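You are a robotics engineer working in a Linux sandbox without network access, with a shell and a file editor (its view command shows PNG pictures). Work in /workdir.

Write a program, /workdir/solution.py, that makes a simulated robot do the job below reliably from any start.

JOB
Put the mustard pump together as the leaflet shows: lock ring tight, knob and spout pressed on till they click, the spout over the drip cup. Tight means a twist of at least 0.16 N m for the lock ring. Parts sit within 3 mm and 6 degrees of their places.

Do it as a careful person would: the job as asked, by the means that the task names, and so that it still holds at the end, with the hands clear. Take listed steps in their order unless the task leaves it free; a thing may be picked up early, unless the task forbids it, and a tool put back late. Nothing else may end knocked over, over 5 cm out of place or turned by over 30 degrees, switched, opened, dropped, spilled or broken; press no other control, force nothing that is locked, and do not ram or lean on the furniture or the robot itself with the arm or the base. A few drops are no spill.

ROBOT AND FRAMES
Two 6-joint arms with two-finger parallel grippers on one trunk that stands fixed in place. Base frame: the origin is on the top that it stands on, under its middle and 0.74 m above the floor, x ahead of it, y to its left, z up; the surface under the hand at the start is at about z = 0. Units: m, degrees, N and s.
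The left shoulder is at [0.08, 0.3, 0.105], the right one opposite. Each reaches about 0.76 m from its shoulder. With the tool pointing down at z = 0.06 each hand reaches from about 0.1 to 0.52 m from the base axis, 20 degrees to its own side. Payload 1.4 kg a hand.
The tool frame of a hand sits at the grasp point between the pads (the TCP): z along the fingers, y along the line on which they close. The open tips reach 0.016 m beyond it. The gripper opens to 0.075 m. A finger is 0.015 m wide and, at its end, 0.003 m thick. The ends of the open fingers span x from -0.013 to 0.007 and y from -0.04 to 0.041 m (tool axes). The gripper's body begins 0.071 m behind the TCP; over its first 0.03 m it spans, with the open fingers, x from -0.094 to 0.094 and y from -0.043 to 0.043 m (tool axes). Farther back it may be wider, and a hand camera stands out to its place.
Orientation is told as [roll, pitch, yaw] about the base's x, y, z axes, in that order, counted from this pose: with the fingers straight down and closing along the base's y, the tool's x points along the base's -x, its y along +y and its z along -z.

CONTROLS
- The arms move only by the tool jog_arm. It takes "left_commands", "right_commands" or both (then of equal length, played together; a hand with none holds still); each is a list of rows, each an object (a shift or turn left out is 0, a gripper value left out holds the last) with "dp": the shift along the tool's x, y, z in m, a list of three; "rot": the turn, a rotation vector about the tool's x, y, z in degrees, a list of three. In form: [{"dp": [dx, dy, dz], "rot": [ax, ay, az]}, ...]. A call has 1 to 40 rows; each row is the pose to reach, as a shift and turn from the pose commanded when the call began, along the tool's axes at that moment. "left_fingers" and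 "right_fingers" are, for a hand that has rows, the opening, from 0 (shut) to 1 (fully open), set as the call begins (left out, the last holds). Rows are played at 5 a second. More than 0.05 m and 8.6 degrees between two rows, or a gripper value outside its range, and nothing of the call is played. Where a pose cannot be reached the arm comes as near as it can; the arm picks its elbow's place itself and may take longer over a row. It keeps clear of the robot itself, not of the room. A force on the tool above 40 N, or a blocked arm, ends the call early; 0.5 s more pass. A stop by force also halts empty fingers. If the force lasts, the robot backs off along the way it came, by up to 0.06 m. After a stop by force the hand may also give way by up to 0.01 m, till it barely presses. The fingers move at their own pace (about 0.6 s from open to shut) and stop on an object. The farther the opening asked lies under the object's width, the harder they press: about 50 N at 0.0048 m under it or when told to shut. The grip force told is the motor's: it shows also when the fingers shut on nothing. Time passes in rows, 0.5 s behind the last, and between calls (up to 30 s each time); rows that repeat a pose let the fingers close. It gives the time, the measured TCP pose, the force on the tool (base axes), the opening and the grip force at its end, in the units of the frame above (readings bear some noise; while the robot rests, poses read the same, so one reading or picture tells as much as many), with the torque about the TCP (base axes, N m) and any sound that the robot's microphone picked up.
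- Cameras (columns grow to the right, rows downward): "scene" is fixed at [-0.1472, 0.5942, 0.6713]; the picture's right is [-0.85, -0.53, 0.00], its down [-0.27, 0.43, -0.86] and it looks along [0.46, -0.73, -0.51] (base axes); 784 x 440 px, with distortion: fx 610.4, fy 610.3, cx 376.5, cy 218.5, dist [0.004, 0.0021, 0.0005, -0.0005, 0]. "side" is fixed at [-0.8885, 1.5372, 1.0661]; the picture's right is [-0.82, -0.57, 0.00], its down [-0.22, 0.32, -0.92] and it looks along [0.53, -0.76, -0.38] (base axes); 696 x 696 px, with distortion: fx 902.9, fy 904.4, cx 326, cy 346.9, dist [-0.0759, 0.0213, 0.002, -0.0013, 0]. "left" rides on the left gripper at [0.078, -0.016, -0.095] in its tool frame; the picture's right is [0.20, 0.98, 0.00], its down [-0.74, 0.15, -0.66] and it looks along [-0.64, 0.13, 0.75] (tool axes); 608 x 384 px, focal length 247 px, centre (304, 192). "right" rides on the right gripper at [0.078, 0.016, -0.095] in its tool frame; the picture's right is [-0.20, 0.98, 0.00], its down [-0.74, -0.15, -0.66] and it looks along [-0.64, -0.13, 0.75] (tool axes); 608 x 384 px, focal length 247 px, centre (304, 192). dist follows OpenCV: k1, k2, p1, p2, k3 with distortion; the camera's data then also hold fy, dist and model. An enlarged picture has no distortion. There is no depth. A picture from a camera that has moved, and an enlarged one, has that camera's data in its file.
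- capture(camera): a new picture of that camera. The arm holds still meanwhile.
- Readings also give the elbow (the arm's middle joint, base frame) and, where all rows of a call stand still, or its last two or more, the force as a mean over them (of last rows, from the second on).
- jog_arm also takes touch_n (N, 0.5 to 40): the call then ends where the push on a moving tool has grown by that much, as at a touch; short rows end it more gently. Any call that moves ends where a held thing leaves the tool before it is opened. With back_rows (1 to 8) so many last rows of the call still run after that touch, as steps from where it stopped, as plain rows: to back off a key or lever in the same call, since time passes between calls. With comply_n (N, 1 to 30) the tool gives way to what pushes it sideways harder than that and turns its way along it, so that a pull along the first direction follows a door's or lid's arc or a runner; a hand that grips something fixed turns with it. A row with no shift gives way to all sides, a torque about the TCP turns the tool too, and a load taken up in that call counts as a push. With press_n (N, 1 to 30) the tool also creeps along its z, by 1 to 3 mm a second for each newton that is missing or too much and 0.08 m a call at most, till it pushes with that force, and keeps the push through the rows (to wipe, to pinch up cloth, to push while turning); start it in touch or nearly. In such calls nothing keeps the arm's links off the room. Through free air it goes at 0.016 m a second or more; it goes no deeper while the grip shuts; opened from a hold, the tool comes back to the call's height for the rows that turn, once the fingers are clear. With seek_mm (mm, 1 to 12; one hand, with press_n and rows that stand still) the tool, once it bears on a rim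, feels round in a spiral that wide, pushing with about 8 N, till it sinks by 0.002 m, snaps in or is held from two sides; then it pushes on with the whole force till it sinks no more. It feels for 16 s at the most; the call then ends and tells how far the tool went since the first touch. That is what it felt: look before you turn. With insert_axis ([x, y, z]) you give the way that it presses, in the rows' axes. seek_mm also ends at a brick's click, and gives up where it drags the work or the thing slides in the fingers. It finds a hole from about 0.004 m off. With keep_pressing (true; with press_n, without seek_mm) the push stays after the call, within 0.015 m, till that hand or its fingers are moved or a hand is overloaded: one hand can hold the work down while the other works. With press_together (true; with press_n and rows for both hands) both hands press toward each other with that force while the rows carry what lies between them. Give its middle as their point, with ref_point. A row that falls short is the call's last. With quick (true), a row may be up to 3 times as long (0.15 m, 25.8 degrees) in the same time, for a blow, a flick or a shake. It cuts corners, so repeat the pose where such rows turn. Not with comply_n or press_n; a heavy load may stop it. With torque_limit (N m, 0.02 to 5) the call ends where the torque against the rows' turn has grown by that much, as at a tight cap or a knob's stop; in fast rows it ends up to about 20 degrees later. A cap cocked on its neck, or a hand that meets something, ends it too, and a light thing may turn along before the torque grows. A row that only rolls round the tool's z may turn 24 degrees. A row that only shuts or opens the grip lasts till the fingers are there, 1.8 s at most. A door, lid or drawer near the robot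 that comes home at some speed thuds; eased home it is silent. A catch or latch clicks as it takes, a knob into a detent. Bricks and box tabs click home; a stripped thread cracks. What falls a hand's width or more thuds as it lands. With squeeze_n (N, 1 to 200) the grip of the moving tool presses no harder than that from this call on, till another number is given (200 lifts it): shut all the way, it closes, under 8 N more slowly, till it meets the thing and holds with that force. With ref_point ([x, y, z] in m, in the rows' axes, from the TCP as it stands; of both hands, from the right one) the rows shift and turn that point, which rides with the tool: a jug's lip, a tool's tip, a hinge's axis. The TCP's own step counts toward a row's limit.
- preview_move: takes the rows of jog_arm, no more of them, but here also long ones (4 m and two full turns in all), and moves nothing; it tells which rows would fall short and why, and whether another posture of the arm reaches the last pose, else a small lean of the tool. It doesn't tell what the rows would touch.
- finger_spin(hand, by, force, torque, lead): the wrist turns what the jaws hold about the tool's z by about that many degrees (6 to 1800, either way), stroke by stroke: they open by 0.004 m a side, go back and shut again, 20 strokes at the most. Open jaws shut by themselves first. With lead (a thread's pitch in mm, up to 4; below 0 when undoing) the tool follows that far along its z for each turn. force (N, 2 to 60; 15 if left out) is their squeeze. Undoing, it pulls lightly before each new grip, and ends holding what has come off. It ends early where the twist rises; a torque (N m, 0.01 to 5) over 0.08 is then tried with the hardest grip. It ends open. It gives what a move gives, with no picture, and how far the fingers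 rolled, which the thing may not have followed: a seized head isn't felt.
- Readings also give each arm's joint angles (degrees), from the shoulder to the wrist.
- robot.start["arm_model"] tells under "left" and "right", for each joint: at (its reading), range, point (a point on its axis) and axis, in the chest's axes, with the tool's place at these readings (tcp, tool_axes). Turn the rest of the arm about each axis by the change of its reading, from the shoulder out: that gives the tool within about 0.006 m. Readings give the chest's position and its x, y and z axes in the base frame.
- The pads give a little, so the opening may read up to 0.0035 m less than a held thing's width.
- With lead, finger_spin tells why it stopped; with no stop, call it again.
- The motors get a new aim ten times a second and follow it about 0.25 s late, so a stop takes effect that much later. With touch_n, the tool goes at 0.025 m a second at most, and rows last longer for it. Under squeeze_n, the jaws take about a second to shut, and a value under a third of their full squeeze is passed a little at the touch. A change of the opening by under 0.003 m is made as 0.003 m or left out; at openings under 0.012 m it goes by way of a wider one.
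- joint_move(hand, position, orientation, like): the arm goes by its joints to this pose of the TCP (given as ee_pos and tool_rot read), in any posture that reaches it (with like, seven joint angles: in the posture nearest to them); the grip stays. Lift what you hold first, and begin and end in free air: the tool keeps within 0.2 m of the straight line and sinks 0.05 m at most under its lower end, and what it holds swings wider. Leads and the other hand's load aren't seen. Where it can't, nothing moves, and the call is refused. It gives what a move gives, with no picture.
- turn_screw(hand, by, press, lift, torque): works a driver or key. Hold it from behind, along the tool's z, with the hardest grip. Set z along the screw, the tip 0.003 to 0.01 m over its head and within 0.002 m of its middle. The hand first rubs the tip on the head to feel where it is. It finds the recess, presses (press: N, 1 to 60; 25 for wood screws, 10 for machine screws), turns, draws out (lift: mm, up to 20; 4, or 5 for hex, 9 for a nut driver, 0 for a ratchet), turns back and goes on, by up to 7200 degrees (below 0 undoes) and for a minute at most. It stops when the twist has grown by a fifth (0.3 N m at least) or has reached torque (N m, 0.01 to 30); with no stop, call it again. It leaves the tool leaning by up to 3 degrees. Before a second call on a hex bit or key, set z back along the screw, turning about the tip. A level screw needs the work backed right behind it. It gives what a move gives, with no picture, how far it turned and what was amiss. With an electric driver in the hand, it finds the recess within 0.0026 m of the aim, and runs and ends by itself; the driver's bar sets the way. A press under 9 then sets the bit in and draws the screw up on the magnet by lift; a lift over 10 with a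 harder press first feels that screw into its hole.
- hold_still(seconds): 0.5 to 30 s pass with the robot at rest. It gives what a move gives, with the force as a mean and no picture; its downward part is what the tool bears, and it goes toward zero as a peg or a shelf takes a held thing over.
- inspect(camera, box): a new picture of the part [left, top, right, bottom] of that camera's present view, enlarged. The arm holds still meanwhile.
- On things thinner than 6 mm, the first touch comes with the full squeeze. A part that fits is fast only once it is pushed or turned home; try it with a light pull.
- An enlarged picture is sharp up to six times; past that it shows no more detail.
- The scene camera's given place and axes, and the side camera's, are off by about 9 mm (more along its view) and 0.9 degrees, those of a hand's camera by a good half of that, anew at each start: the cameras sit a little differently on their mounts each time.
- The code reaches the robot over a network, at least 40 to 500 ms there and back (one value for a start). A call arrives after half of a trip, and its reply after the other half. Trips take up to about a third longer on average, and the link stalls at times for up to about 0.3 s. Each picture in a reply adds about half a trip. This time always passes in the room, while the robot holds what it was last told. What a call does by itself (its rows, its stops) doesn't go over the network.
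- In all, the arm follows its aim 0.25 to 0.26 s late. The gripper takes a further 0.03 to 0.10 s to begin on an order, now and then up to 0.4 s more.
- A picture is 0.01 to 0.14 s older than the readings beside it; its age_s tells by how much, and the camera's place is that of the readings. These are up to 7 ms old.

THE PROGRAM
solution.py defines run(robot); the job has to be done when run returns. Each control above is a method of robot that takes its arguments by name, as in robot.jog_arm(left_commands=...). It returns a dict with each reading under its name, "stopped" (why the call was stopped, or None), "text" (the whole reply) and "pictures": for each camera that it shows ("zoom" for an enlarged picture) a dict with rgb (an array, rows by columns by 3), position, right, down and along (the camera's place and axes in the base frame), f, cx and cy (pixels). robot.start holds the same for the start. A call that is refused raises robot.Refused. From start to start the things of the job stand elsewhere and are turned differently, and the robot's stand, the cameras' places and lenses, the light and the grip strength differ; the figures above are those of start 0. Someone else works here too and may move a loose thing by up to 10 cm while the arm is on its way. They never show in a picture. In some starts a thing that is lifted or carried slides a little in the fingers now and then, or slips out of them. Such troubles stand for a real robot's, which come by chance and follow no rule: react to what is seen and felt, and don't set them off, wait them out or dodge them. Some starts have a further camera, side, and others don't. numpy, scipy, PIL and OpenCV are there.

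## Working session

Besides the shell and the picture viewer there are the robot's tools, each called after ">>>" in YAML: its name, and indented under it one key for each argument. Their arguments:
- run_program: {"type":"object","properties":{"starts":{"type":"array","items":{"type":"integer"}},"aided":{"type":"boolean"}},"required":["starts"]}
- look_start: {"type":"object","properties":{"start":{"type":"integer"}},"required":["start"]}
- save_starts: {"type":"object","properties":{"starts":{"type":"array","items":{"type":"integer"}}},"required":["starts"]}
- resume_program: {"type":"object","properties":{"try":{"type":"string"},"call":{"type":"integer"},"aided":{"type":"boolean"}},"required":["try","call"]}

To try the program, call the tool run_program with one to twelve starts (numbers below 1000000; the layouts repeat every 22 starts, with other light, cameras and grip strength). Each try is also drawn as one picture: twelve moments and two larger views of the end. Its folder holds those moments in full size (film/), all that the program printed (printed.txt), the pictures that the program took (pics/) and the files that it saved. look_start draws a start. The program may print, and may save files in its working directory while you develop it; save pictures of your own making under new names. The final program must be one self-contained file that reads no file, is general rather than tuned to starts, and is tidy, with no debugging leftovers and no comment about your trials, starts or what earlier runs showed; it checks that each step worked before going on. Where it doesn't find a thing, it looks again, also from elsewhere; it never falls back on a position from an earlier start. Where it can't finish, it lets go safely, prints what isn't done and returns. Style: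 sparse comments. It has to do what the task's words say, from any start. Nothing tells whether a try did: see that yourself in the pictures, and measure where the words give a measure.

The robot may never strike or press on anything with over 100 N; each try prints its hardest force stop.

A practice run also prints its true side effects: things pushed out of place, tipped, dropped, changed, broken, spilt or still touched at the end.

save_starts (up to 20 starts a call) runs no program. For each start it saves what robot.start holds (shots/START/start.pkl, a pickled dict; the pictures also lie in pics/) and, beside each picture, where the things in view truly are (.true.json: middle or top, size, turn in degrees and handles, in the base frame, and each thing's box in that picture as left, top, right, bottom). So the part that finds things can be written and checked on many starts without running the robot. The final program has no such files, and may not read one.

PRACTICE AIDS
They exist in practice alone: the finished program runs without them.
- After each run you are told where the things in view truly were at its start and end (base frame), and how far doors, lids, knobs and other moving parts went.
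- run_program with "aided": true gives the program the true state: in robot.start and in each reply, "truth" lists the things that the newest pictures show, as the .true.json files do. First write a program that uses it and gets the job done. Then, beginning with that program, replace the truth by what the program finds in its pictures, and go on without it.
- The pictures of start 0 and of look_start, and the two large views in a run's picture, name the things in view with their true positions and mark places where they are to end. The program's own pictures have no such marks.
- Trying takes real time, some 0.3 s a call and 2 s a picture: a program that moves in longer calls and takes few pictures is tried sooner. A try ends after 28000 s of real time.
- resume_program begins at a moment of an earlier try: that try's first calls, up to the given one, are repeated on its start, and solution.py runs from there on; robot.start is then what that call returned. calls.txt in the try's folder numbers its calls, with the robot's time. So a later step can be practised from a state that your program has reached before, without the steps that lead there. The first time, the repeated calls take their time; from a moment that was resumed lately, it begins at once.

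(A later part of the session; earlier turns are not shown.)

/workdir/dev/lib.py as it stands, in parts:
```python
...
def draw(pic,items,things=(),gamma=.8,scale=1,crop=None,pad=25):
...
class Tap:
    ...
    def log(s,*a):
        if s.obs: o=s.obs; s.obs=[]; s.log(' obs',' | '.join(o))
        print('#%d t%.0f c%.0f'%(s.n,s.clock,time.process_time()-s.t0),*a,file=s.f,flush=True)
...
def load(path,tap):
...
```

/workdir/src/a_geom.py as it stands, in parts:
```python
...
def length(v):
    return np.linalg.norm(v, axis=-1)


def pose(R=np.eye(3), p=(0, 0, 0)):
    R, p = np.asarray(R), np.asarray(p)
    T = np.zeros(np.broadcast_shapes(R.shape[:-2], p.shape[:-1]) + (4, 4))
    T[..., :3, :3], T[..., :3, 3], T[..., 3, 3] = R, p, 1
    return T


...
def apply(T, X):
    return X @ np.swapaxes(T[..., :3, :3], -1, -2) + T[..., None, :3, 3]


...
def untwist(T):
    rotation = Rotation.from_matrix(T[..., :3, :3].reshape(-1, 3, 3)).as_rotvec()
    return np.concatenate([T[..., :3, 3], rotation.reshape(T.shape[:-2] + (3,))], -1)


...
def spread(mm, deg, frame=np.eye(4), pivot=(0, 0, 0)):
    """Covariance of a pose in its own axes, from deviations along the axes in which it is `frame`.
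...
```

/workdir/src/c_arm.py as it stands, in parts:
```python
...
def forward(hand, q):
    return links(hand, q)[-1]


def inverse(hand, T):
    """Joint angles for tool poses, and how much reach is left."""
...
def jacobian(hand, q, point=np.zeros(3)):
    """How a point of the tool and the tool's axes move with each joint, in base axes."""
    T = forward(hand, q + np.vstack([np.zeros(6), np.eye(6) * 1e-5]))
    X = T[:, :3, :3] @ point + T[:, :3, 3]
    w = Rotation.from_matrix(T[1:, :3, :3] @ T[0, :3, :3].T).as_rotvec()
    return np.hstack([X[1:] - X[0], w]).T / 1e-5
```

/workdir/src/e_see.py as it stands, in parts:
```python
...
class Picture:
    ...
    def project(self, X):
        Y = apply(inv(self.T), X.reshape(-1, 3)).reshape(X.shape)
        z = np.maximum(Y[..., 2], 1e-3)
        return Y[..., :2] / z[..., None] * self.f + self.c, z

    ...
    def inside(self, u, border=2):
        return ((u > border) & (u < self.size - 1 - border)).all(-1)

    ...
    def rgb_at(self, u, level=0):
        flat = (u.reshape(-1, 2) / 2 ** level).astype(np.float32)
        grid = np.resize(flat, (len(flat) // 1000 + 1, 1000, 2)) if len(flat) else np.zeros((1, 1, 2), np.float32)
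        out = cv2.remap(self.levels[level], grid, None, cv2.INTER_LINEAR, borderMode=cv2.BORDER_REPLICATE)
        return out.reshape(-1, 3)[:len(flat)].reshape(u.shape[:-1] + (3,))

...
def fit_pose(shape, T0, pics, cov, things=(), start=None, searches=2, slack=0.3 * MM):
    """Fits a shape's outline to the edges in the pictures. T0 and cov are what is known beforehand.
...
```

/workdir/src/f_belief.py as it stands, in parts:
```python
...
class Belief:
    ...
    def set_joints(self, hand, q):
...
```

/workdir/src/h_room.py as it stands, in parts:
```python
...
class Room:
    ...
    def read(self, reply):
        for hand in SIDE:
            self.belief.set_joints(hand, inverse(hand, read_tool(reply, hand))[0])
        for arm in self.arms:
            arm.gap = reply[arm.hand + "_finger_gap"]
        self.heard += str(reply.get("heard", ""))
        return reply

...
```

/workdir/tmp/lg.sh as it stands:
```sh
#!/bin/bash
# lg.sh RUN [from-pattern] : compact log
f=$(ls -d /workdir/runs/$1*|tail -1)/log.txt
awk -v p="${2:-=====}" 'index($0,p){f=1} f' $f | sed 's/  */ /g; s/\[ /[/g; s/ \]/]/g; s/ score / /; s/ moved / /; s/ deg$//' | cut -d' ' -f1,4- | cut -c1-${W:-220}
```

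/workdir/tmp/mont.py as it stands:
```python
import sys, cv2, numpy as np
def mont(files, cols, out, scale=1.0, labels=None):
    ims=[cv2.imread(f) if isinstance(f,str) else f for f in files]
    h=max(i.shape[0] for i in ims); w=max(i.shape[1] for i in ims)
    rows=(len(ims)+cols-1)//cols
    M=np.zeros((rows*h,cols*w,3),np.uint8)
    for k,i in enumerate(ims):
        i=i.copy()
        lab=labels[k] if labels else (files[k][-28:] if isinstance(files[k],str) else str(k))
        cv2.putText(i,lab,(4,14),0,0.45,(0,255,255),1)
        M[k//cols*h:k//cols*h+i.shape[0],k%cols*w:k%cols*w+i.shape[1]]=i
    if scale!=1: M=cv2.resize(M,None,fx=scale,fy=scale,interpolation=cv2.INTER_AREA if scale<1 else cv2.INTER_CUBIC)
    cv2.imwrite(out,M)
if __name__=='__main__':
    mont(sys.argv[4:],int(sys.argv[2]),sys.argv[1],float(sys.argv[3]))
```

View /workdir/tmp/m.jpg

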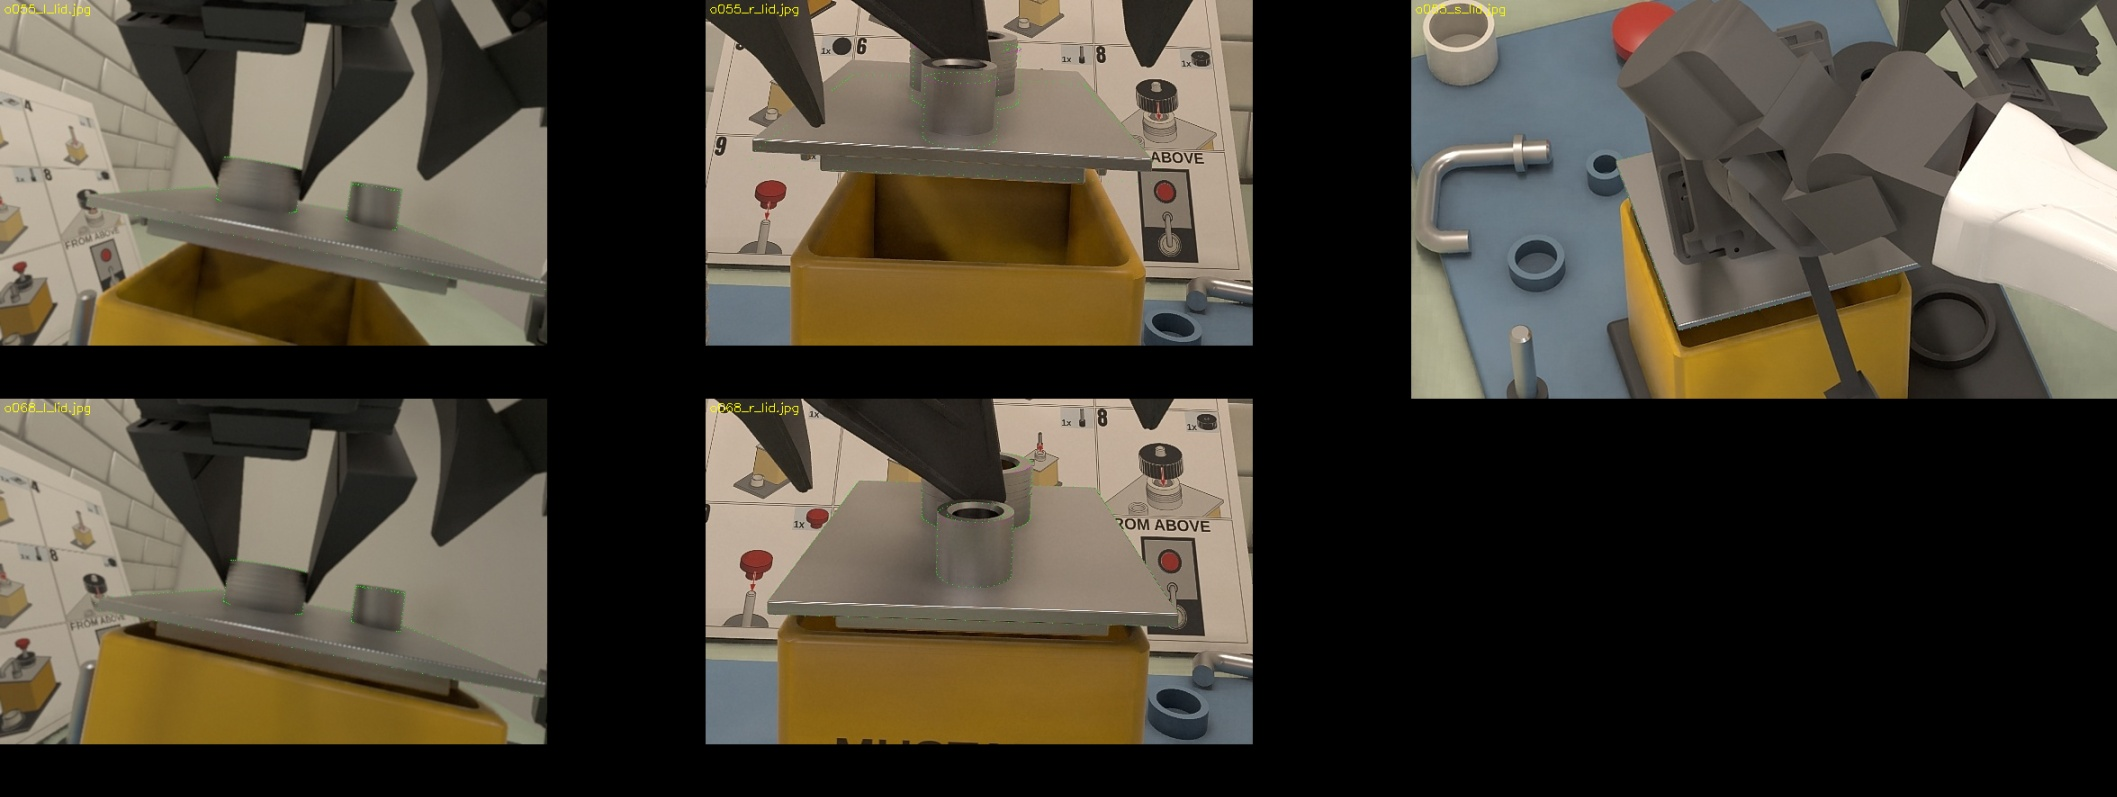

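```bash
cd /workdir; cat src/e_see.py; sed -n '/^class Shape/,$p' src/a_geom.py
```

```text
# ---------------------------------------------------------------- pictures

BOARD_COLOUR, TABLE_COLOUR = np.array([[-0.45, -0.25, 0.22], [-0.13, -0.12, -0.05]])


def ramp(x, a, b):
    return np.clip((x - a) / (b - a), 0, 1)


def likeness(F, stuff):
    """How much balanced colours (log brightness, red/green, blue/green) look like a stuff."""
    L, a, b = F[..., 0], F[..., 1], F[..., 2]
    if stuff == "yellow":
        return ramp(b, -0.35, -0.6) * ramp(a, 0.75, 0.55)
    if stuff == "red":
        return ramp(a, 0.3, 0.55) * ramp(b, -0.45, -0.25)
    if stuff == "blue":
        return ramp(b - a, 0.12, 0.3)
    if stuff == "black":
        return ramp(L, -0.45, -0.8) * ramp(np.hypot(a, b) - 0.2 * ramp(L, -0.9, -1.4), 0.35, 0.2)
    if stuff == "white":
        return ramp(L, -0.8, -0.5) * ramp(np.hypot(a, b), 0.25, 0.15)
    return np.ones_like(L)


class Picture:
    def __init__(self, data, T=None, blockers=()):
        axes = np.array([data["right"], data["down"], data["along"]], float).T
        self.told = pose(Rotation.from_matrix(axes).as_matrix(), np.array(data["position"], float))
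        self.T = self.told if T is None else T
        self.f, self.c = data["f"], np.array([data["cx"], data["cy"]]) - 0.5
        self.size = np.array(data["rgb"].shape[1::-1])
        self.blockers, self.data = list(blockers), data
        self.levels = [data["rgb"].astype(np.float32)]
        for _ in range(3):
            self.levels.append(cv2.pyrDown(self.levels[-1]))
        self.grey = np.array([5.1, 0.11, -0.12], np.float32)

    def project(self, X):
        Y = apply(inv(self.T), X.reshape(-1, 3)).reshape(X.shape)
        z = np.maximum(Y[..., 2], 1e-3)
        return Y[..., :2] / z[..., None] * self.f + self.c, z

    def rays(self, u):
        return np.c_[(u - self.c) / self.f, np.ones(len(u))]

    def ground(self, u, z):
        """Where the pixels' rays come down to a height, or else a point far along them."""
        d = self.rays(u) @ self.T[:3, :3].T
        return self.T[:3, 3] + d * np.clip((z - self.T[2, 3]) / np.minimum(d[:, 2:], -1e-3), 0.05, 2)

    def inside(self, u, border=2):
        return ((u > border) & (u < self.size - 1 - border)).all(-1)

    def sees(self, X, things=()):
        ok = self.inside(self.project(X)[0])
        for shape, T, grow in [(s, self.T @ B, 2 * MM) for s, B in self.blockers] + [(s, T, 0.5 * MM) for s, T in things]:
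            if ok.any():
                B = inv(T)
                ok[ok] = ~shape.hides(apply(B, X[ok]), apply(B, self.T[None, :3, 3])[0], grow)
        return ok

    def rgb_at(self, u, level=0):
        flat = (u.reshape(-1, 2) / 2 ** level).astype(np.float32)
        grid = np.resize(flat, (len(flat) // 1000 + 1, 1000, 2)) if len(flat) else np.zeros((1, 1, 2), np.float32)
        out = cv2.remap(self.levels[level], grid, None, cv2.INTER_LINEAR, borderMode=cv2.BORDER_REPLICATE)
        return out.reshape(-1, 3)[:len(flat)].reshape(u.shape[:-1] + (3,))

    def colour(self, rgb):
        c = np.log(rgb + 10)
        return np.stack([c.mean(-1), c[..., 0] - c[..., 1], c[..., 2] - c[..., 1]], -1) - self.grey

    def scan(self, u, n, stuff, reach):
        """Edge strength along the normals n through u. Gives strengths, their offsets and the step."""
        step = max(1.0, reach / 20)
        level = int(np.clip(np.log2(step) + 0.3, 0, 3))
        half = int(reach / step) + 4
        s = np.arange(-half, half + 1) * step
        line = u[:, None] + n[:, None] * s[:, None]
        side = n[:, None, ::-1] * [1.5 * step, -1.5 * step]
        taps = [gaussian_filter1d(self.rgb_at(line + k * side, level), 0.6, axis=1) for k in (-1, 0, 1)]
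        mean = sum(taps) / 3
        scale = gaussian_filter1d(mean, 2, axis=1) + 15
        weigh = lambda d: np.hypot(length(d / scale), 2 * length(d / scale - (d / scale).mean(-1, keepdims=True)))
        g = weigh(np.gradient(mean, axis=1))
        across = np.maximum(g - 0.7 * weigh((taps[2] - taps[0]) / 3) - 0.008, 0)
        before, after = np.roll(g, 1, 1), np.roll(g, -1, 1)
        strength = across / (across + 0.04) * (g >= before) * (g > after) * self.inside(line)
        strength[:, :3] = strength[:, -3:] = 0
        inner = self.colour(np.roll(mean, 2, 1))
        for k in np.unique(stuff[stuff >= 0]):
            strength[stuff == k] *= 0.1 + 0.9 * likeness(inner[stuff == k], STUFFS[k])
        fine = np.clip(0.5 * (before - after) / (before - 2 * g + after - 1e-9), -0.5, 0.5)
        return strength, s + fine * step, step


def outline_in(pic, shape, T, things, most):
    """A shape's outline in a picture: pixels, normals, stuff, and the normal shift per twist of the shape."""
    B = inv(T) @ pic.T
    X, N, stuff = shape.outline(B[:3, 3], most)
    ok = pic.sees(apply(T, X), things)
    X, N, stuff = X[ok], N[ok], stuff[ok]
    Y = (X - B[:3, 3]) @ B[:3, :3]
    n = unit((N @ B[:3, :3])[:, :2])
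    plane = np.c_[n, -(n * Y[:, :2]).sum(1) / Y[:, 2]] * pic.f / Y[:, 2:] @ B[:3, :3].T
    return Y[:, :2] / Y[:, 2:] * pic.f + pic.c, n, stuff, np.c_[plane, np.cross(X, plane)]


def rarity(n):
    """Weights that let the few edges at a long thing's ends count as much as its sides."""
    w = 1 / (((n @ (n.T @ n)) * n).sum(1) / len(n) + 0.1)
    return w / w.mean()


class Fit:
    def __init__(self, T, info, score, count):
        self.T, self.info, self.score, self.count = T, info, score, count

    def merit(self):
        return self.score * self.count / (self.count + 15)


def search_pose(shape, T, pics, cov, things, rng):
    """The twist within cov under which the outline meets the most edges."""
    rows = []
    for pic in pics:
        u, n, stuff, J = outline_in(pic, shape, T, things, max(500 // len(pics), 120))
        if len(u) > 5:
            reach = np.clip(3 * np.sqrt(np.percentile(((J @ cov) * J).sum(1), 80)), 4, 200)
            strength, s, step = pic.scan(u, n, stuff, reach)
            rows.append((strength * rarity(n)[:, None], J / step))
    if not rows:
        return np.zeros(6)
    width = max(r[0].shape[1] for r in rows) + 2
    E = np.vstack([np.pad(e, ((0, 0), ((width - e.shape[1]) // 2,) * 2)) for e, J in rows]).astype(np.float32)
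    J = np.vstack([J for e, J in rows])
    root = np.linalg.cholesky(cov + 1e-14 * np.eye(6))
    J, base = (J @ root).astype(np.float32), np.arange(len(E))[:, None] * width
    offsets = np.abs(np.arange(width)[:, None] - np.arange(width))
    z = rng.normal(size=(2500, 6)) * 1.1
    for blur in (2.5, 1.8, 1.3, 1.0, 0.8):
        table = (E[:, None, :] * np.exp(-0.5 * (offsets / blur) ** 2).astype(np.float32)).max(2).ravel()
        at = np.clip(J @ z.T.astype(np.float32) + width / 2, 0, width - 1).astype(np.int32)
        score = table[base + at].mean(0) - 0.004 * (z * z).sum(1)
        best = z[np.argsort(-score)[:30]]
        jitter = np.linalg.cholesky(np.linalg.inv(J.T @ J / len(J) / (0.35 * blur) ** 2 + np.eye(6) * 8))
        z = np.vstack([best, np.repeat(best, 30, 0) + rng.normal(size=(900, 6)) @ jitter.T])
    return root @ best[0]


def fit_pose(shape, T0, pics, cov, things=(), start=None, searches=2, slack=0.3 * MM):
    """Fits a shape's outline to the edges in the pictures. T0 and cov are what is known beforehand.

    start is another pose and covariance to search from."""
    (T, near), rng = start or (T0, cov), np.random.default_rng(0)
    for k in range(searches):
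        T = T @ twist(search_pose(shape, T, pics, near * 0.12 ** k, things, rng))
    prior = np.linalg.inv(cov + 1e-14 * np.eye(6))
    info, score, count = np.zeros((6, 6)), 0.0, 0
    for wide in (2.5, 1.5, 1.0):
        rows = []
        for pic in pics:
            u, n, stuff, J = outline_in(pic, shape, T, things, 500)
            if len(u) > 5:
                tol = np.hypot(0.6, slack * np.median(length(J[:, :3])))
                strength, s, step = pic.scan(u, n, stuff, 3 * tol * wide)
                k = (strength * np.exp(-0.5 * (s / tol / wide / 1.5) ** 2)).argmax(1)[:, None]
                rows.append((J / tol, np.take_along_axis(s, k, 1)[:, 0] / tol, np.take_along_axis(strength, k, 1)[:, 0],
                             rarity(n)))
        if not rows:
            return Fit(T0, np.zeros((6, 6)), 0.0, 0)
        J, e, strength, rare = (np.concatenate(x) for x in zip(*rows))
        d, off = np.zeros(6), untwist(inv(T0) @ T)
        for _ in range(5):
            w = strength / (1 + ((e - J @ d) / wide) ** 2) ** 2 * min(0.5, 40 * len(rows) / len(e))
            info = (J.T * w) @ J
            d = np.linalg.solve(info + prior, (J.T * w) @ e - prior @ off)
        T = T @ twist(d)
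        score, count = np.mean(rare * np.minimum(strength * 1.6, 1) * np.exp(-0.5 * (e - J @ d) ** 2)), len(e)
    return Fit(T, info, score, count)
class Shape:
    """A rigid thing made of tubes and convex blocks, with its edges. Sizes are given in mm."""

    def __init__(self, opaque=True):
        self.tubes, self.blocks, self.rims, self.corners, self.opaque = [], [], [], [], opaque

    def rim(self, stuff, centre, tangent, radius, middle, half_arc, crease):
        """Samples of a rounded edge whose normals lie within half_arc of middle."""
        one = np.ones((len(centre), 1))
        self.rims.append(np.hstack([centre, tangent * one, middle * one,
                                    one * [radius, np.cos(half_arc), crease, STUFFS.index(stuff)]]))

    def ridge(self, stuff, r, z, first, last, crease=False, bevel=0.1, T=np.eye(4)):
        """A circular edge whose normals rise from first to last degrees."""
        a, rise = np.linspace(0, 2 * np.pi, int(np.clip(3 * r, 24, 64)), endpoint=False), (first + last) / 2 * DEG
        out, along = np.c_[np.cos(a), np.sin(a), 0 * a], np.c_[-np.sin(a), np.cos(a), 0 * a]
        self.rim(stuff, apply(T, (out * r + EZ * z) * MM), along @ T[:3, :3].T, bevel * MM,
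                 (out * np.cos(rise) + EZ * np.sin(rise)) @ T[:3, :3].T, abs(last - first) / 2 * DEG, crease)
        return self

    def tube(self, stuff, r, z0, z1, bore=0, at=(0, 0, 0), axis=EZ, bevel=(0.1, 0.1), creases="", ends="bt", sides=True):
        T = shift(np.array(at) * MM) @ swing(EZ, unit(np.array(axis, float)))
        r, z0, z1, bore, low, high = np.array([r, z0, z1, bore, *bevel]) * MM
        self.tubes.append((inv(T), r, z0, z1, bore, max(low, high), stuff))
        self.corners.append(apply(T, np.array([[x, y, z] for x in (-r, r) for y in (-r, r) for z in (z0, z1)])))
        for end, z, up, b in (("b", z0, -1, low), ("t", z1, 1, high)):
            if end in ends:
                self.ridge(stuff, (r - b) / MM, (z - up * b) / MM, 0, 90 * up, end in creases, b / MM, T)
                if bore:
                    self.ridge(stuff, bore / MM + 0.1, z / MM - 0.1 * up, 90 * up, 180 * up, end.upper() in creases, 0.1, T)
        R = T[:3, :3]
        n = int((z1 - z0 - low - high) / (2 * MM) + 0.5)
        if n > 0 and sides:
            z = np.linspace(z0 + low, z1 - high, 2 * n + 1)[1::2]
            self.rim(stuff, apply(T, np.outer(z, EZ)), R[:, 2], r, R[:, 0], np.pi, False)
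        return self

    def ball(self, stuff, r, at):
        k = np.arange(50) + 0.5
        tangents = unit(np.c_[np.cos(2.4 * k), np.sin(2.4 * k), np.tan(np.arcsin(k / 50))])
        self.rim(stuff, np.tile(np.array(at) * MM, (50, 1)), tangents, r * MM, EZ, np.pi, False)
        return self.tube(stuff, r, -r, r, at=at, bevel=(r, r), ends="")

    def wire(self, stuff, points, r=0.01, outward=EZ, half_arc=np.pi):
        points = np.array(points, float) * MM
        self.rim(stuff, (points[1:] + points[:-1]) / 2, unit(np.diff(points, axis=0)), r * MM, outward, half_arc, False)
        self.corners.append(points)
        return self

    def block(self, stuff, points):
        points = np.array(points, float) * MM
        planes = np.unique(ConvexHull(points).equations.round(7), axis=0)
        self.blocks.append((planes, 0.0, stuff))
        self.corners.append(points)
        return self

    def box(self, stuff, lo, hi, bevel=0.4, upright=None, creases=False, step=3, edges=True, solid=True):
        """upright is the radius of the four standing edges, where it differs from bevel."""
        lo, hi, b = np.array(lo) * MM, np.array(hi) * MM, bevel * MM
        u = b if upright is None else upright * MM
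        if solid:
            self.blocks.append((np.vstack([np.c_[np.eye(3), -hi], np.c_[-np.eye(3), lo]]), max(b, u), stuff))
            self.corners.append(np.array([lo, hi]))
        for k in range(3 if edges else 0):
            rho, gap = (u, b) if k == 2 else (b, u)
            n = max(int((hi[k] - lo[k] - 2 * gap) / (step * MM)), 1)
            for si in (-1, 1):
                for sj in (-1, 1):
                    side = np.insert([si, sj], k, 0)
                    c = np.tile((lo + hi) / 2 + side * ((hi - lo) / 2 - rho), (n, 1))
                    c[:, k] = np.linspace(lo[k] + gap, hi[k] - gap, 2 * n + 1)[1::2]
                    self.rim(stuff, c, np.eye(3)[k], rho, unit(side), np.pi / 4, creases)
        return self

    def done(self):
        corners = np.vstack(self.corners)
        self.lo, self.hi = corners.min(0), corners.max(0)
        self.centre, self.radius = (self.lo + self.hi) / 2, length(self.hi - self.lo) / 2
        self.edges = np.vstack(self.rims) if self.rims else np.zeros((0, 13))
        return self

    def distances(self, X, hollow=True):
        for T, r, z0, z1, bore, bevel, stuff in self.tubes:
            Y = X @ T[:3, :3].T + T[:3, 3]
            rho = np.hypot(Y[..., 0], Y[..., 1])
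            a = np.maximum(rho - r, bore - rho) if bore and hollow else rho - r
            b = np.maximum(z0 - Y[..., 2], Y[..., 2] - z1)
            yield stuff, np.hypot(np.maximum(a, 0), np.maximum(b, 0)) + np.minimum(np.maximum(a, b), 0)
        for planes, bevel, stuff in self.blocks:
            d = X @ planes[:, :3].T + planes[:, 3]
            yield stuff, (length(np.maximum(d, 0)) + np.minimum(d.max(-1), 0) if bevel else d.max(-1))

    def distance(self, X, hollow=True):
        return np.min([d for stuff, d in self.distances(X, hollow)], axis=0)

    def skin(self, count):
        """Points of the surface: the outermost in many directions, and others spread between them."""
        rng = np.random.default_rng(0)
        X = rng.uniform(self.lo - MM, self.hi + MM, (40000, 3))
        X = X[np.abs(self.distance(X, False)) < 0.3 * MM]
        chosen = list(np.unique((X / (self.hi - self.lo) @ rng.normal(size=(3, count * 2 // 3))).argmax(0)))
        while len(chosen) < count:
            chosen.append(cdist(X, X[chosen]).min(1).argmax())
        return X[rng.permutation(chosen)]

    def hides(self, X, eye, grow=0.0):
        """Whether the shape lies between each point of X and the eye."""
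        hidden = np.zeros(len(X), bool)
        ray = eye - X
        t = np.clip(((self.centre - X) * ray).sum(1) / (ray * ray).sum(1), 0, 1)
        near = length(X + t[:, None] * ray - self.centre) < self.radius + grow
        if not (near.any() and self.opaque):
            return hidden
        X, ray = X[near], ray[near]
        hit = np.zeros(len(X), bool)
        for planes, bevel, stuff in self.blocks:
            d = planes[:, :3] @ X.T + planes[:, 3:] + 0.3 * bevel + 0.2 * MM - grow
            rate = planes[:, :3] @ ray.T + 1e-12
            t = -d / rate
            hit |= np.where(rate < 0, t, 0).max(0).clip(0) < np.where(rate > 0, t, 1).min(0).clip(None, 1)
        for T, r, z0, z1, bore, bevel, stuff in self.tubes:
            Y, v, m = apply(T, X), ray @ T[:3, :3].T + 1e-12, 0.3 * bevel + 0.2 * MM - grow
            ta, tb = (z0 + m - Y[:, 2]) / v[:, 2], (z1 - m - Y[:, 2]) / v[:, 2]
            vv = v[:, 0] ** 2 + v[:, 1] ** 2
            mid = -(Y[:, 0] * v[:, 0] + Y[:, 1] * v[:, 1]) / vv
            miss = Y[:, 0] ** 2 + Y[:, 1] ** 2 - mid ** 2 * vv
            half = np.sqrt(np.maximum((r - m) ** 2 - miss, 0) / vv)
            t0 = np.maximum(np.minimum(ta, tb), mid - half).clip(0)
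            t1 = np.minimum(np.maximum(ta, tb), mid + half).clip(None, 1)
            inner = np.sqrt(np.maximum((bore + m) ** 2 - miss, 0) / vv) if bore else 0
            hit |= (t0 < t1) & ((t0 < mid - inner) | (t1 > mid + inner))
        hidden[near] = hit
        return hidden

    def outline(self, eye, most=400):
        """Points of the visible outline and creases, with their outward directions and their stuff."""
        E = self.edges
        c, t, m, rho, arc = E[:, :3], E[:, 3:6], E[:, 6:9], E[:, 9:10], E[:, 10]
        v = eye - c
        v -= t * (v * t).sum(1, keepdims=True)
        s = np.minimum(rho / (length(v)[:, None] + 1e-9), 0.9)
        v = unit(v)
        side = np.cross(t, v)
        found = []
        for sign in (1, -1):
            n = sign * side * np.sqrt(1 - s * s) + v * s
            found.append(np.c_[c + rho * n, n, E[:, 12]][(n * m).sum(1) >= arc - 1e-9])
        crease = (E[:, 11] > 0) & ((m * v).sum(1) > 0.78)
        found.append(np.c_[c + rho * m, side, -np.ones(len(c))][crease])
        P = np.vstack(found)
        if len(P) > most:
            P = P[np.linspace(0, len(P) - 1, most).astype(int)]
        P = P[~self.hides(P[:, :3] + 0.3 * MM * P[:, 3:6] * (P[:, 6:] >= 0), eye)]
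        return P[:, :3], P[:, 3:6], P[:, 6].astype(int)


class Cloud:
    """A thing made of balls: rows of centre and radius."""

    def __init__(self, balls):
        self.c, self.r = balls[:, :3], balls[:, 3]
        self.lo, self.hi = (self.c - self.r[:, None]).min(0), (self.c + self.r[:, None]).max(0)

    def distance(self, X):
        return (cdist(X, self.c) - self.r).min(1)

    def hides(self, X, eye, grow=0.0):
        ray, c = X - eye, self.c - eye
        far = (ray * ray).sum(1)[:, None]
        along = ray @ c.T
        t = np.clip(along / far, 0, 1)
        return (t * t * far - 2 * t * along + (c * c).sum(1) < (self.r + grow) ** 2).any(1)


def moved(T, balls):
    X = apply(T, balls[:, :3])
    return np.concatenate([X, np.broadcast_to(balls[:, 3:], X.shape[:-1] + (1,))], -1)


def clearance(things, balls, limit=0.04):
    """For each set of balls, the least gap to the things, which are (shape, pose) pairs."""
    gap = np.full(len(balls), limit)
    middle = balls[:, ::4, :3].mean(1)
    extent = (length(balls[..., :3] - middle[:, None]) + balls[..., 3]).max(1) + limit
    beyond = lambda shape, Y: np.maximum(shape.lo - Y, Y - shape.hi).max(-1)
    for shape, T in things:
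        sets = np.flatnonzero((beyond(shape, (middle - T[:3, 3]) @ T[:3, :3]) < extent) & (gap > -0.015))
        Y, r = (balls[sets, :, :3] - T[:3, 3]) @ T[:3, :3], balls[sets, :, 3]
        near = beyond(shape, Y) - r < gap[sets, None]
        if near.any():
            np.minimum.at(gap, sets[near.nonzero()[0]], shape.distance(Y[near]) - r[near])
    return gap
```

```bash
cd /workdir; W=200 tmp/lg.sh 032_start17 | awk '{n=substr($1,2)+0} n>=150 && n<=215' | head -60; grep -n "" runs/032_start17/calls.txt | sed -n 178,186p | cut -c1-260
```

```text
#150 grip r 23.4 0.1
#151 glide r z 240.3 [-1.17 1.75 7.46] F [-1.0, 1.7, 1.9] T [-0.03, 0.0, -0.07]
#152 obs l:spout 0.77/155 0.7
#152 ONWARD place 3.0
#153 travel r [-40 15 65 60 90 0] [0.15 2.64 -2.44]
#154 travel l [59 5 120 -35 89 0] [-0.84 -2.53 -7.07]
#155 travel r [2 -26 99 79 60 -19] [-1.59 -1.89 1.18]
#161 obs l:lid 0.80/110 8.6 | r:well 0.57/52 1.0 | r:lid 0.74/295 1.2 | s:well 0.73/153 2.0 | s:lid 0.69/123 1.0 | l:spout 0.77/155 0.1 | r:spout 0.77/178 0.8 | s:spout 0.85/127 0.2
#161 settle l [0.6 0.53 -1.94]
#163 obs l:lid 0.50/84 1.4 | r:well 0.66/51 0.2 | r:lid 0.76/298 0.1
#163 SLIP [-0.14 0.06 -4.66]
#166 obs l:spout 0.73/145 4.5 | r:spout 0.28!/185 0.2
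#166 settle l [0.05 -0.18 1.62]
#168 obs l:lid 0.44!/99 1.1 | r:well 0.56/62 0.4 | r:lid 0.66/299 0.2
#168 SLIP [-0.47 0.82 -5.21]
#171 obs l:spout 0.70/154 4.9 | r:spout 0.73/182 4.7
#171 settle l [-0.94 -0.2 -0.86]
#176 obs l:lid 0.73/86 2.3 | r:well 0.52/60 0.2 | r:lid 0.71/302 0.1 | l:spout 0.74/142 0.3 | r:spout 0.76/179 0.6
#176 settle l [-0.05 0.28 -0.31]
#178 obs l:lid 0.73/88 1.9 | r:well 0.66/56 0.1 | r:lid 0.74/300 0.1 | l:spout 0.75/144 0.2 | r:spout 0.76/183 0.2
#178 lower aside 0.7 h 17.6 end 0.0
#179 glide l z 189.2 [-0.11 -0.52 7.26] F [-0.9, 0.6, -0.3] T [0.06, -0.02, -0.01]
#179 lowered True aside 1.2 h 3.2
#180 glide l z 194.5 [-0.42 -0.24 1.35] F [-2.2, 2.8, 2.2] T [0.04, 0.05, 0.0]
#181 glide l z 193.8 [-0.72 -0.63 0.99] F [-0.6, 2.1, 6.9] T [0.14, 0.1, 0.01]
#182 glide l z 192.8 [-0.87 -1.01 1.6] F [-2.3, 4.2, 8.7] T [0.19, 0.07, 0.02]
#183 glide l z 192.4 [-0.42 -1.17 1.19] F [-2.2, 4.4, 10.9] T [0.17, 0.05, 0.03]
#184 STOPPED stopped in row 4 (left hand): the arm was blocked; the commanded pose is now the measured one
#184 TROUBLE Failed the spout does not click truth [0.302, -0.156, 0.191] yaw -90.0 tilt 1 well [0.34, -0.155] -90.0
#186 glide l z 219.4 [0.79 -0.05 -13.14] F [-0.4, 0.0, 0.7] T [-0.01, 0.02, 0.06]
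#187 ONWARD place 3.0
#188 travel l [59 5 119 -34 90 0] [0.88 0.35 -14.12]
#188 travel r [2 -27 99 79 60 -20] [0. 0. 0.]
#194 obs l:lid 0.80/120 5.9 | r:well 0.58/50 0.3 | r:lid 0.74/302 0.4 | s:well 0.71/156 0.4 | s:lid 0.75/131 0.5 | l:spout 0.52/151 0.9 | r:spout 0.41!/174 0.6 | s:spout 0.66/144 0.8
#194 settle l [-0.29 -0.86 -1.43]
#196 obs l:lid 0.53/77 2.2 | r:well 0.71/60 0.0 | r:lid 0.75/298 0.1
#196 SLIP [-1.65 2.54 -5.44]
#198 obs l:spout 0.69/145 4.6 | r:spout 0.29!/175 0.2
#198 settle l [-0.3 -0.18 0.32]
#200 obs l:lid 0.67/59 0.6 | r:well 0.70/58 0.0 | r:lid 0.75/300 0.0
#200 SLIP [-0.5 0.37 -4.89]
#203 obs l:spout 0.68/143 4.7 | r:spout 0.27!/168 0.3
#203 settle l [-0.04 -0.48 2.54]
#205 obs l:lid 0.66/56 1.3 | r:well 0.70/58 0.0 | r:lid 0.74/299 0.0
#205 SLIP [-0.21 0.26 -4.99]
#205 obs l:spout 0.64/152 4.8 | r:spout 0.32!/172 0.1
#205 lower aside 1.0 h 21.8 end 0.0
#206 glide l z 198.3 [-0.2 -0.71 11.11] F [-0.9, 0.4, 0.3] T [-0.09, -0.08, -0.04]
#208 glide l z 188.5 [-0.07 -0.69 9.83] F [-0.5, 1.6, 0.6] T [-0.03, -0.01, 0.02]
#209 lowered False aside 2.2 h 5.8
#209 TROUBLE Failed the spout does not go in truth [0.303, -0.155, 0.191] yaw -91.0 tilt 1 well [0.34, -0.155] -90.0
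#211 glide l z 218.6 [1.46 -0.47 -3.82] F [1.3, -2.3, 0.8] T [0.01, 0.0, 0.0]
#212 ONWARD place 3.1
#213 travel l [59 6 122 -42 89 0] [0.82 -0.01 -4.16]
#213 travel r [2 -27 99 79 60 -20] [0. 0. 0.]
178:178 427.9 s inspect
179:179 432.4 s jog_arm
180:180 434.1 s jog_arm
181:181 435.7 s jog_arm
182:182 437.3 s jog_arm
183:183 439.0 s jog_arm
184:184 441.1 s jog_arm
185:185 442.3 s jog_arm
186:186 444.9 s jog_arm
```

```bash
cd /workdir; W=200 tmp/lg.sh 032_start7 | tail -22; cat > tmp/b1.py <<'E'
exec(open('/workdir/dev/lib.py').read())
q=np.array([59,5,120,-35,89,0])*DEG
for qq in (q,):
  for push in (11,14,17):
    J=jacobian('left',qq,np.array([0,0,-0.005]))
    dq=-J[2]*push/STIFFNESS
    d=untwist(inv(forward('left',qq))@forward('left',qq+dq))
    print(push,dq/DEG,length(d[:3])*1e3,length(d[3:])/DEG)
E
python3 tmp/b1.py; grep -h "blocked" runs/*/log.txt | cut -c1-100 | sort | uniq -c | sort -rn | head -20
```

```text
#395 obs l:lid 0.71/232 1.0 | r:well 0.95!/15 1.5 | r:lid 0.75/282 0.0 | l:spout 0.68/149 0.1 | r:spout 0.81/177 0.2
#395 lower aside 0.4 h 21.8 end 0.0
#396 glide l z 195.8 [-0.23 -0.33 4.85] F [-1.1, -0.4, 1.1] T [0.02, -0.03, 0.08]
#398 glide l z 186.0 [-0.49 -0.96 7.06] F [2.2, -1.4, 2.0] T [0.12, 0.08, 0.05]
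#398 lowered True aside 1.3 h 3.0
#399 glide l z 191.1 [-0.31 -0.06 0.54] F [-1.8, 1.8, 4.7] T [0.09, 0.02, 0.03]
#400 glide l z 189.6 [-0.12 -0.04 1.3] F [-1.0, 2.3, 6.5] T [0.14, 0.07, -0.02]
#401 glide l z 188.9 [-0.23 0.07 0.81] F [-0.2, 3.3, 12.2] T [0.19, 0.11, 0.0]
#402 glide l z 187.7 [-0.06 0.08 1.27] F [-0.3, 3.9, 13.3] T [0.17, 0.11, -0.05]
#403 glide l z 187.0 [-0.27 -0.01 1.1] F [-3.6, 6.3, 16.4] T [0.19, 0.11, 0.02]
#404 SOUND heard snap
#404 glide l z 186.1 [-0.69 -0.39 0.24] F [-4.6, 8.5, 17.9] T [0.17, 0.02, 0.02]
#405 glide l z 186.3 [-0.5 -0.8 6.71] F [-0.5, 1.4, 0.0] T [-0.2, 0.08, 0.03]
#407 grip l 23.6 0.1
#408 glide l z 210.9 [-0.18 -2.46 1.85] F [0.0, -0.3, -0.6] T [-0.03, 0.01, 0.02]
#411 obs l:lid 0.77/205 2.9 | r:well 1.00/22 0.9 | r:lid 0.82/214 1.4 | s:well 0.50/35 0.2 | s:lid 0.80/115 0.4 | l:spout 0.72/166 1.0 | r:spout 0.83/140 0.2 | s:spout 0.92/30 0.1
#411 SITS True aside 0.6 h 0.1
#411 DONE spout [-42.0 -0.7 140.4] yaw -0.4 lean 0.5 truth [0.303, -0.156, 0.19] yaw -91.0 tilt 0 well [0.34, -0.155] -90.0
#411 SAVED s_spout
#414 travel l [-40 15 65 60 90 0] [3.24 -1.62 -4.83]
#417 travel r [-40 15 65 60 90 0] [0.63 0.45 0.2]
#417 END ['drip cup', 'barrel', 'ball', 'spring', 'plunger', 'lock ring', 'knob']
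11 [-0.    3.89  3.7   3.71 -0.   -0.  ] 79.20508248972821 11.2966971710624
14 [-0.    4.95  4.72  4.72 -0.   -0.  ] 100.44085784850836 14.377614581352148
17 [-0.    6.01  5.73  5.73 -0.   -0.  ] 121.49491393432383 17.458531991641827
      1 #508 t1013 c114 STOPPED stopped in row 4 (left hand): the arm was blocked; the commanded pose is now
      1 #488 t973 c112 STOPPED stopped in row 4 (left hand): the arm was blocked; the commanded pose is now 
      1 #469 t941 c110 STOPPED stopped in row 4 (left hand): the arm was blocked; the commanded pose is now 
      1 #449 t902 c108 STOPPED stopped in row 4 (left hand): the arm was blocked; the commanded pose is now 
      1 #430 t869 c107 STOPPED stopped in row 4 (left hand): the arm was blocked; the commanded pose is now 
      1 #410 t836 c105 STOPPED stopped in row 4 (left hand): the arm was blocked; the commanded pose is now 
      1 #392 t805 c104 STOPPED stopped in row 4 (left hand): the arm was blocked; the commanded pose is now 
      1 #373 t774 c102 STOPPED stopped in row 4 (left hand): the arm was blocked; the commanded pose is now 
      1 #354 t742 c100 STOPPED stopped in row 4 (left hand): the arm was blocked; the commanded pose is now 
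      1 #333 t709 c98 STOPPED stopped in row 4 (left hand): the arm was blocked; the commanded pose is now t
      1 #309 t665 c96 STOPPED stopped in row 4 (left hand): the arm was blocked; the commanded pose is now t
      1 #277 t612 c92 STOPPED stopped in row 4 (left hand): the arm was blocked; the commanded pose is now t
      1 #253 t569 c90 STOPPED stopped in row 4 (left hand): the arm was blocked; the commanded pose is now t
      1 #246 t423 c13 STOPPED stopped in row 4 (right hand): the arm was blocked; the commanded pose is now 
      1 #246 t423 c13 FAILED the right arm was stopped: stopped in row 4 (right hand): the arm was blocked; 
      1 #184 t441 c83 STOPPED stopped in row 4 (left hand): the arm was blocked; the commanded pose is now t
```

```bash
cd /workdir; ls runs/032_start7/pics | head -40; ls runs/032_start7/*.pkl; cat src/i_find.py | sed -n 1,400p | grep -n "def \|class " ; cat runs/032_start7/pics/$(ls runs/032_start7/pics | grep json | sed -n 22p) | head -30
```

```text
000_left.json
000_left.png
000_right.json
000_right.png
000_scene.json
000_scene.png
000_side.json
000_side.png
005_zoom.json
005_zoom.png
006_zoom.json
006_zoom.png
009_left.json
009_left.png
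011_left.json
011_left.png
014_left.json
014_left.png
016_left.json
016_left.png
019_left.json
019_left.png
020_zoom.json
020_zoom.png
023_zoom.json
023_zoom.png
026_right.json
026_right.png
028_right.json
028_right.png
031_right.json
031_right.png
034_right.json
034_right.png
036_right.json
036_right.png
037_zoom.json
037_zoom.png
042_right.json
042_right.png
runs/032_start7/s_found.pkl
runs/032_start7/s_held317.pkl
runs/032_start7/s_held352.pkl
runs/032_start7/s_held50.pkl
runs/032_start7/s_lid.pkl
runs/032_start7/s_spout.pkl
14:def looks(pic, screens, behind):
35:class Volume:
38:    def __init__(self, pics, lo, hi, screens, behind):
53:    def at(self, X, stuff):
58:    def match(self, part, tilt, Ts):
64:    def clear(self, shape, T):
72:    def leads(self, part):
79:    def cloths(self):
86:def rest(part, tilt):
93:def template(part, tilt, count=80):
108:def apart(part, A, B):
114:def doubt_at_rest(part, tilt, T, mm, deg):
119:class Finder:
120:    def __init__(self, room):
123:    def guesses(self, volume, part, floors):
149:    def rate(self, volume, part, tilt, Ts):
156:    def refine(self, volume, part, tilt, T):
164:    def confirm(self, part, tilt, T, pics):
171:    def candidates(self, volume, part, pics):
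182:    def volume(self, pics, lo, hi):
190:    def accept(self, part, tilt, fit):
193:    def look_closer(self, part, spot):
208:    def find(self, parts, pics):
226:    def search(self, parts, pics=()):
242:    def find_well(self):
{"position": [0.4842, -0.3761, 0.3196], "right": [0.5656, -0.8187, -0.0995], "down": [-0.8008, -0.574, 0.1709], "along": [-0.1971, -0.017, -0.9802], "f": 246.9, "cx": 304.0, "cy": 192.0, "age_s": 0.074}
```

```bash
cd /workdir; cat > tmp/w1.py <<'E'
exec(open('/workdir/dev/lib.py').read())
from PIL import Image
R='runs/032_start7/'
job=load(R+'s_found.pkl',None); room=job.room
def getpic(f,cam):
    d=json.load(open(R+'pics/'+f+'.json')); d['rgb']=np.array(Image.open(R+'pics/'+f+'.png').convert('RGB')); p=Picture(d); p.camera=cam
    if cam!='scene':
        h=cam.split()[0]; room.belief.set_joints(h,inverse(h,p.told@inv(room.mounts[cam]))[0])
    p.T=room.pose(cam); p.grey=room.greys[cam]; return p
import glob
fs=sorted(glob.glob(R+'pics/0[0-6]*.json'))
out=[]
for f,cam in [('005_zoom','scene'),('009_left','left camera'),('011_left','left camera'),('014_left','left camera'),('016_left','left camera'),('026_right','right camera'),('028_right','right camera'),('031_right','right camera'),('034_right','right camera')]:
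    p=getpic(f,cam)
    fit=fit_pose(WELL,room.pose('well'),[p],spread(5,1.5,pivot=WELL.centre),searches=3)
    res=[]
    for ax in (0,1):
      for sg in (-1,1):
        best=[]
        for w in np.arange(2,9,.25):
            a=[65-w,55-w]; t=np.linspace(-35,35,15); P=np.zeros((15,3)); P[:,ax]=sg*a[ax]; P[:,1-ax]=t; P[:,2]=130
            X=apply(fit.T,P*MM); u=p.project(X)[0]; Q=P.copy(); Q[:,ax]+=.4; v=p.project(apply(fit.T,Q*MM))[0]; Q[:,ax]-=.8; v2=p.project(apply(fit.T,Q*MM))[0]
            best.append(np.abs(np.log(p.rgb_at(v)+10)-np.log(p.rgb_at(v2)+10)).mean() if p.inside(u).all() else 0)
        res.append('%.2f(%.2f)'%(2+.25*np.argmax(best),max(best)))
    print(f,'%.2f'%fit.score,fit.count,res)
    im=draw(p,[(WELL,fit.T)],crop=450); out.append(im)
cv2.imwrite('tmp/m.jpg',np.vstack([np.hstack(out[i:i+3]) for i in (0,3,6)]))
E
python3 tmp/w1.py
```

```text
005_zoom 0.62 427 ['6.25(0.22)', '5.75(0.31)', '6.00(0.19)', '7.50(0.25)']
009_left 0.59 429 ['7.50(0.13)', '3.50(0.11)', '3.25(0.14)', '8.00(0.35)']
011_left 0.71 224 ['2.00(0.00)', '2.00(0.00)', '2.00(0.00)', '7.25(0.35)']
014_left 0.60 435 ['7.00(0.05)', '4.75(0.09)', '8.75(0.10)', '8.75(0.01)']
016_left 0.66 433 ['8.75(0.06)', '5.00(0.07)', '6.75(0.04)', '8.75(0.07)']
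026_right 0.67 346 ['6.00(0.24)', '5.75(0.41)', '4.00(0.29)', '6.75(0.31)']
028_right 0.57 435 ['6.00(0.46)', '4.00(0.21)', '8.25(0.38)', '4.25(0.20)']
031_right 0.91 114 ['2.00(0.00)', '5.50(0.16)', '7.00(0.51)', '2.00(0.00)']
034_right 0.62 376 ['3.50(0.07)', '4.75(0.28)', '5.00(0.44)', '3.50(0.21)']
```

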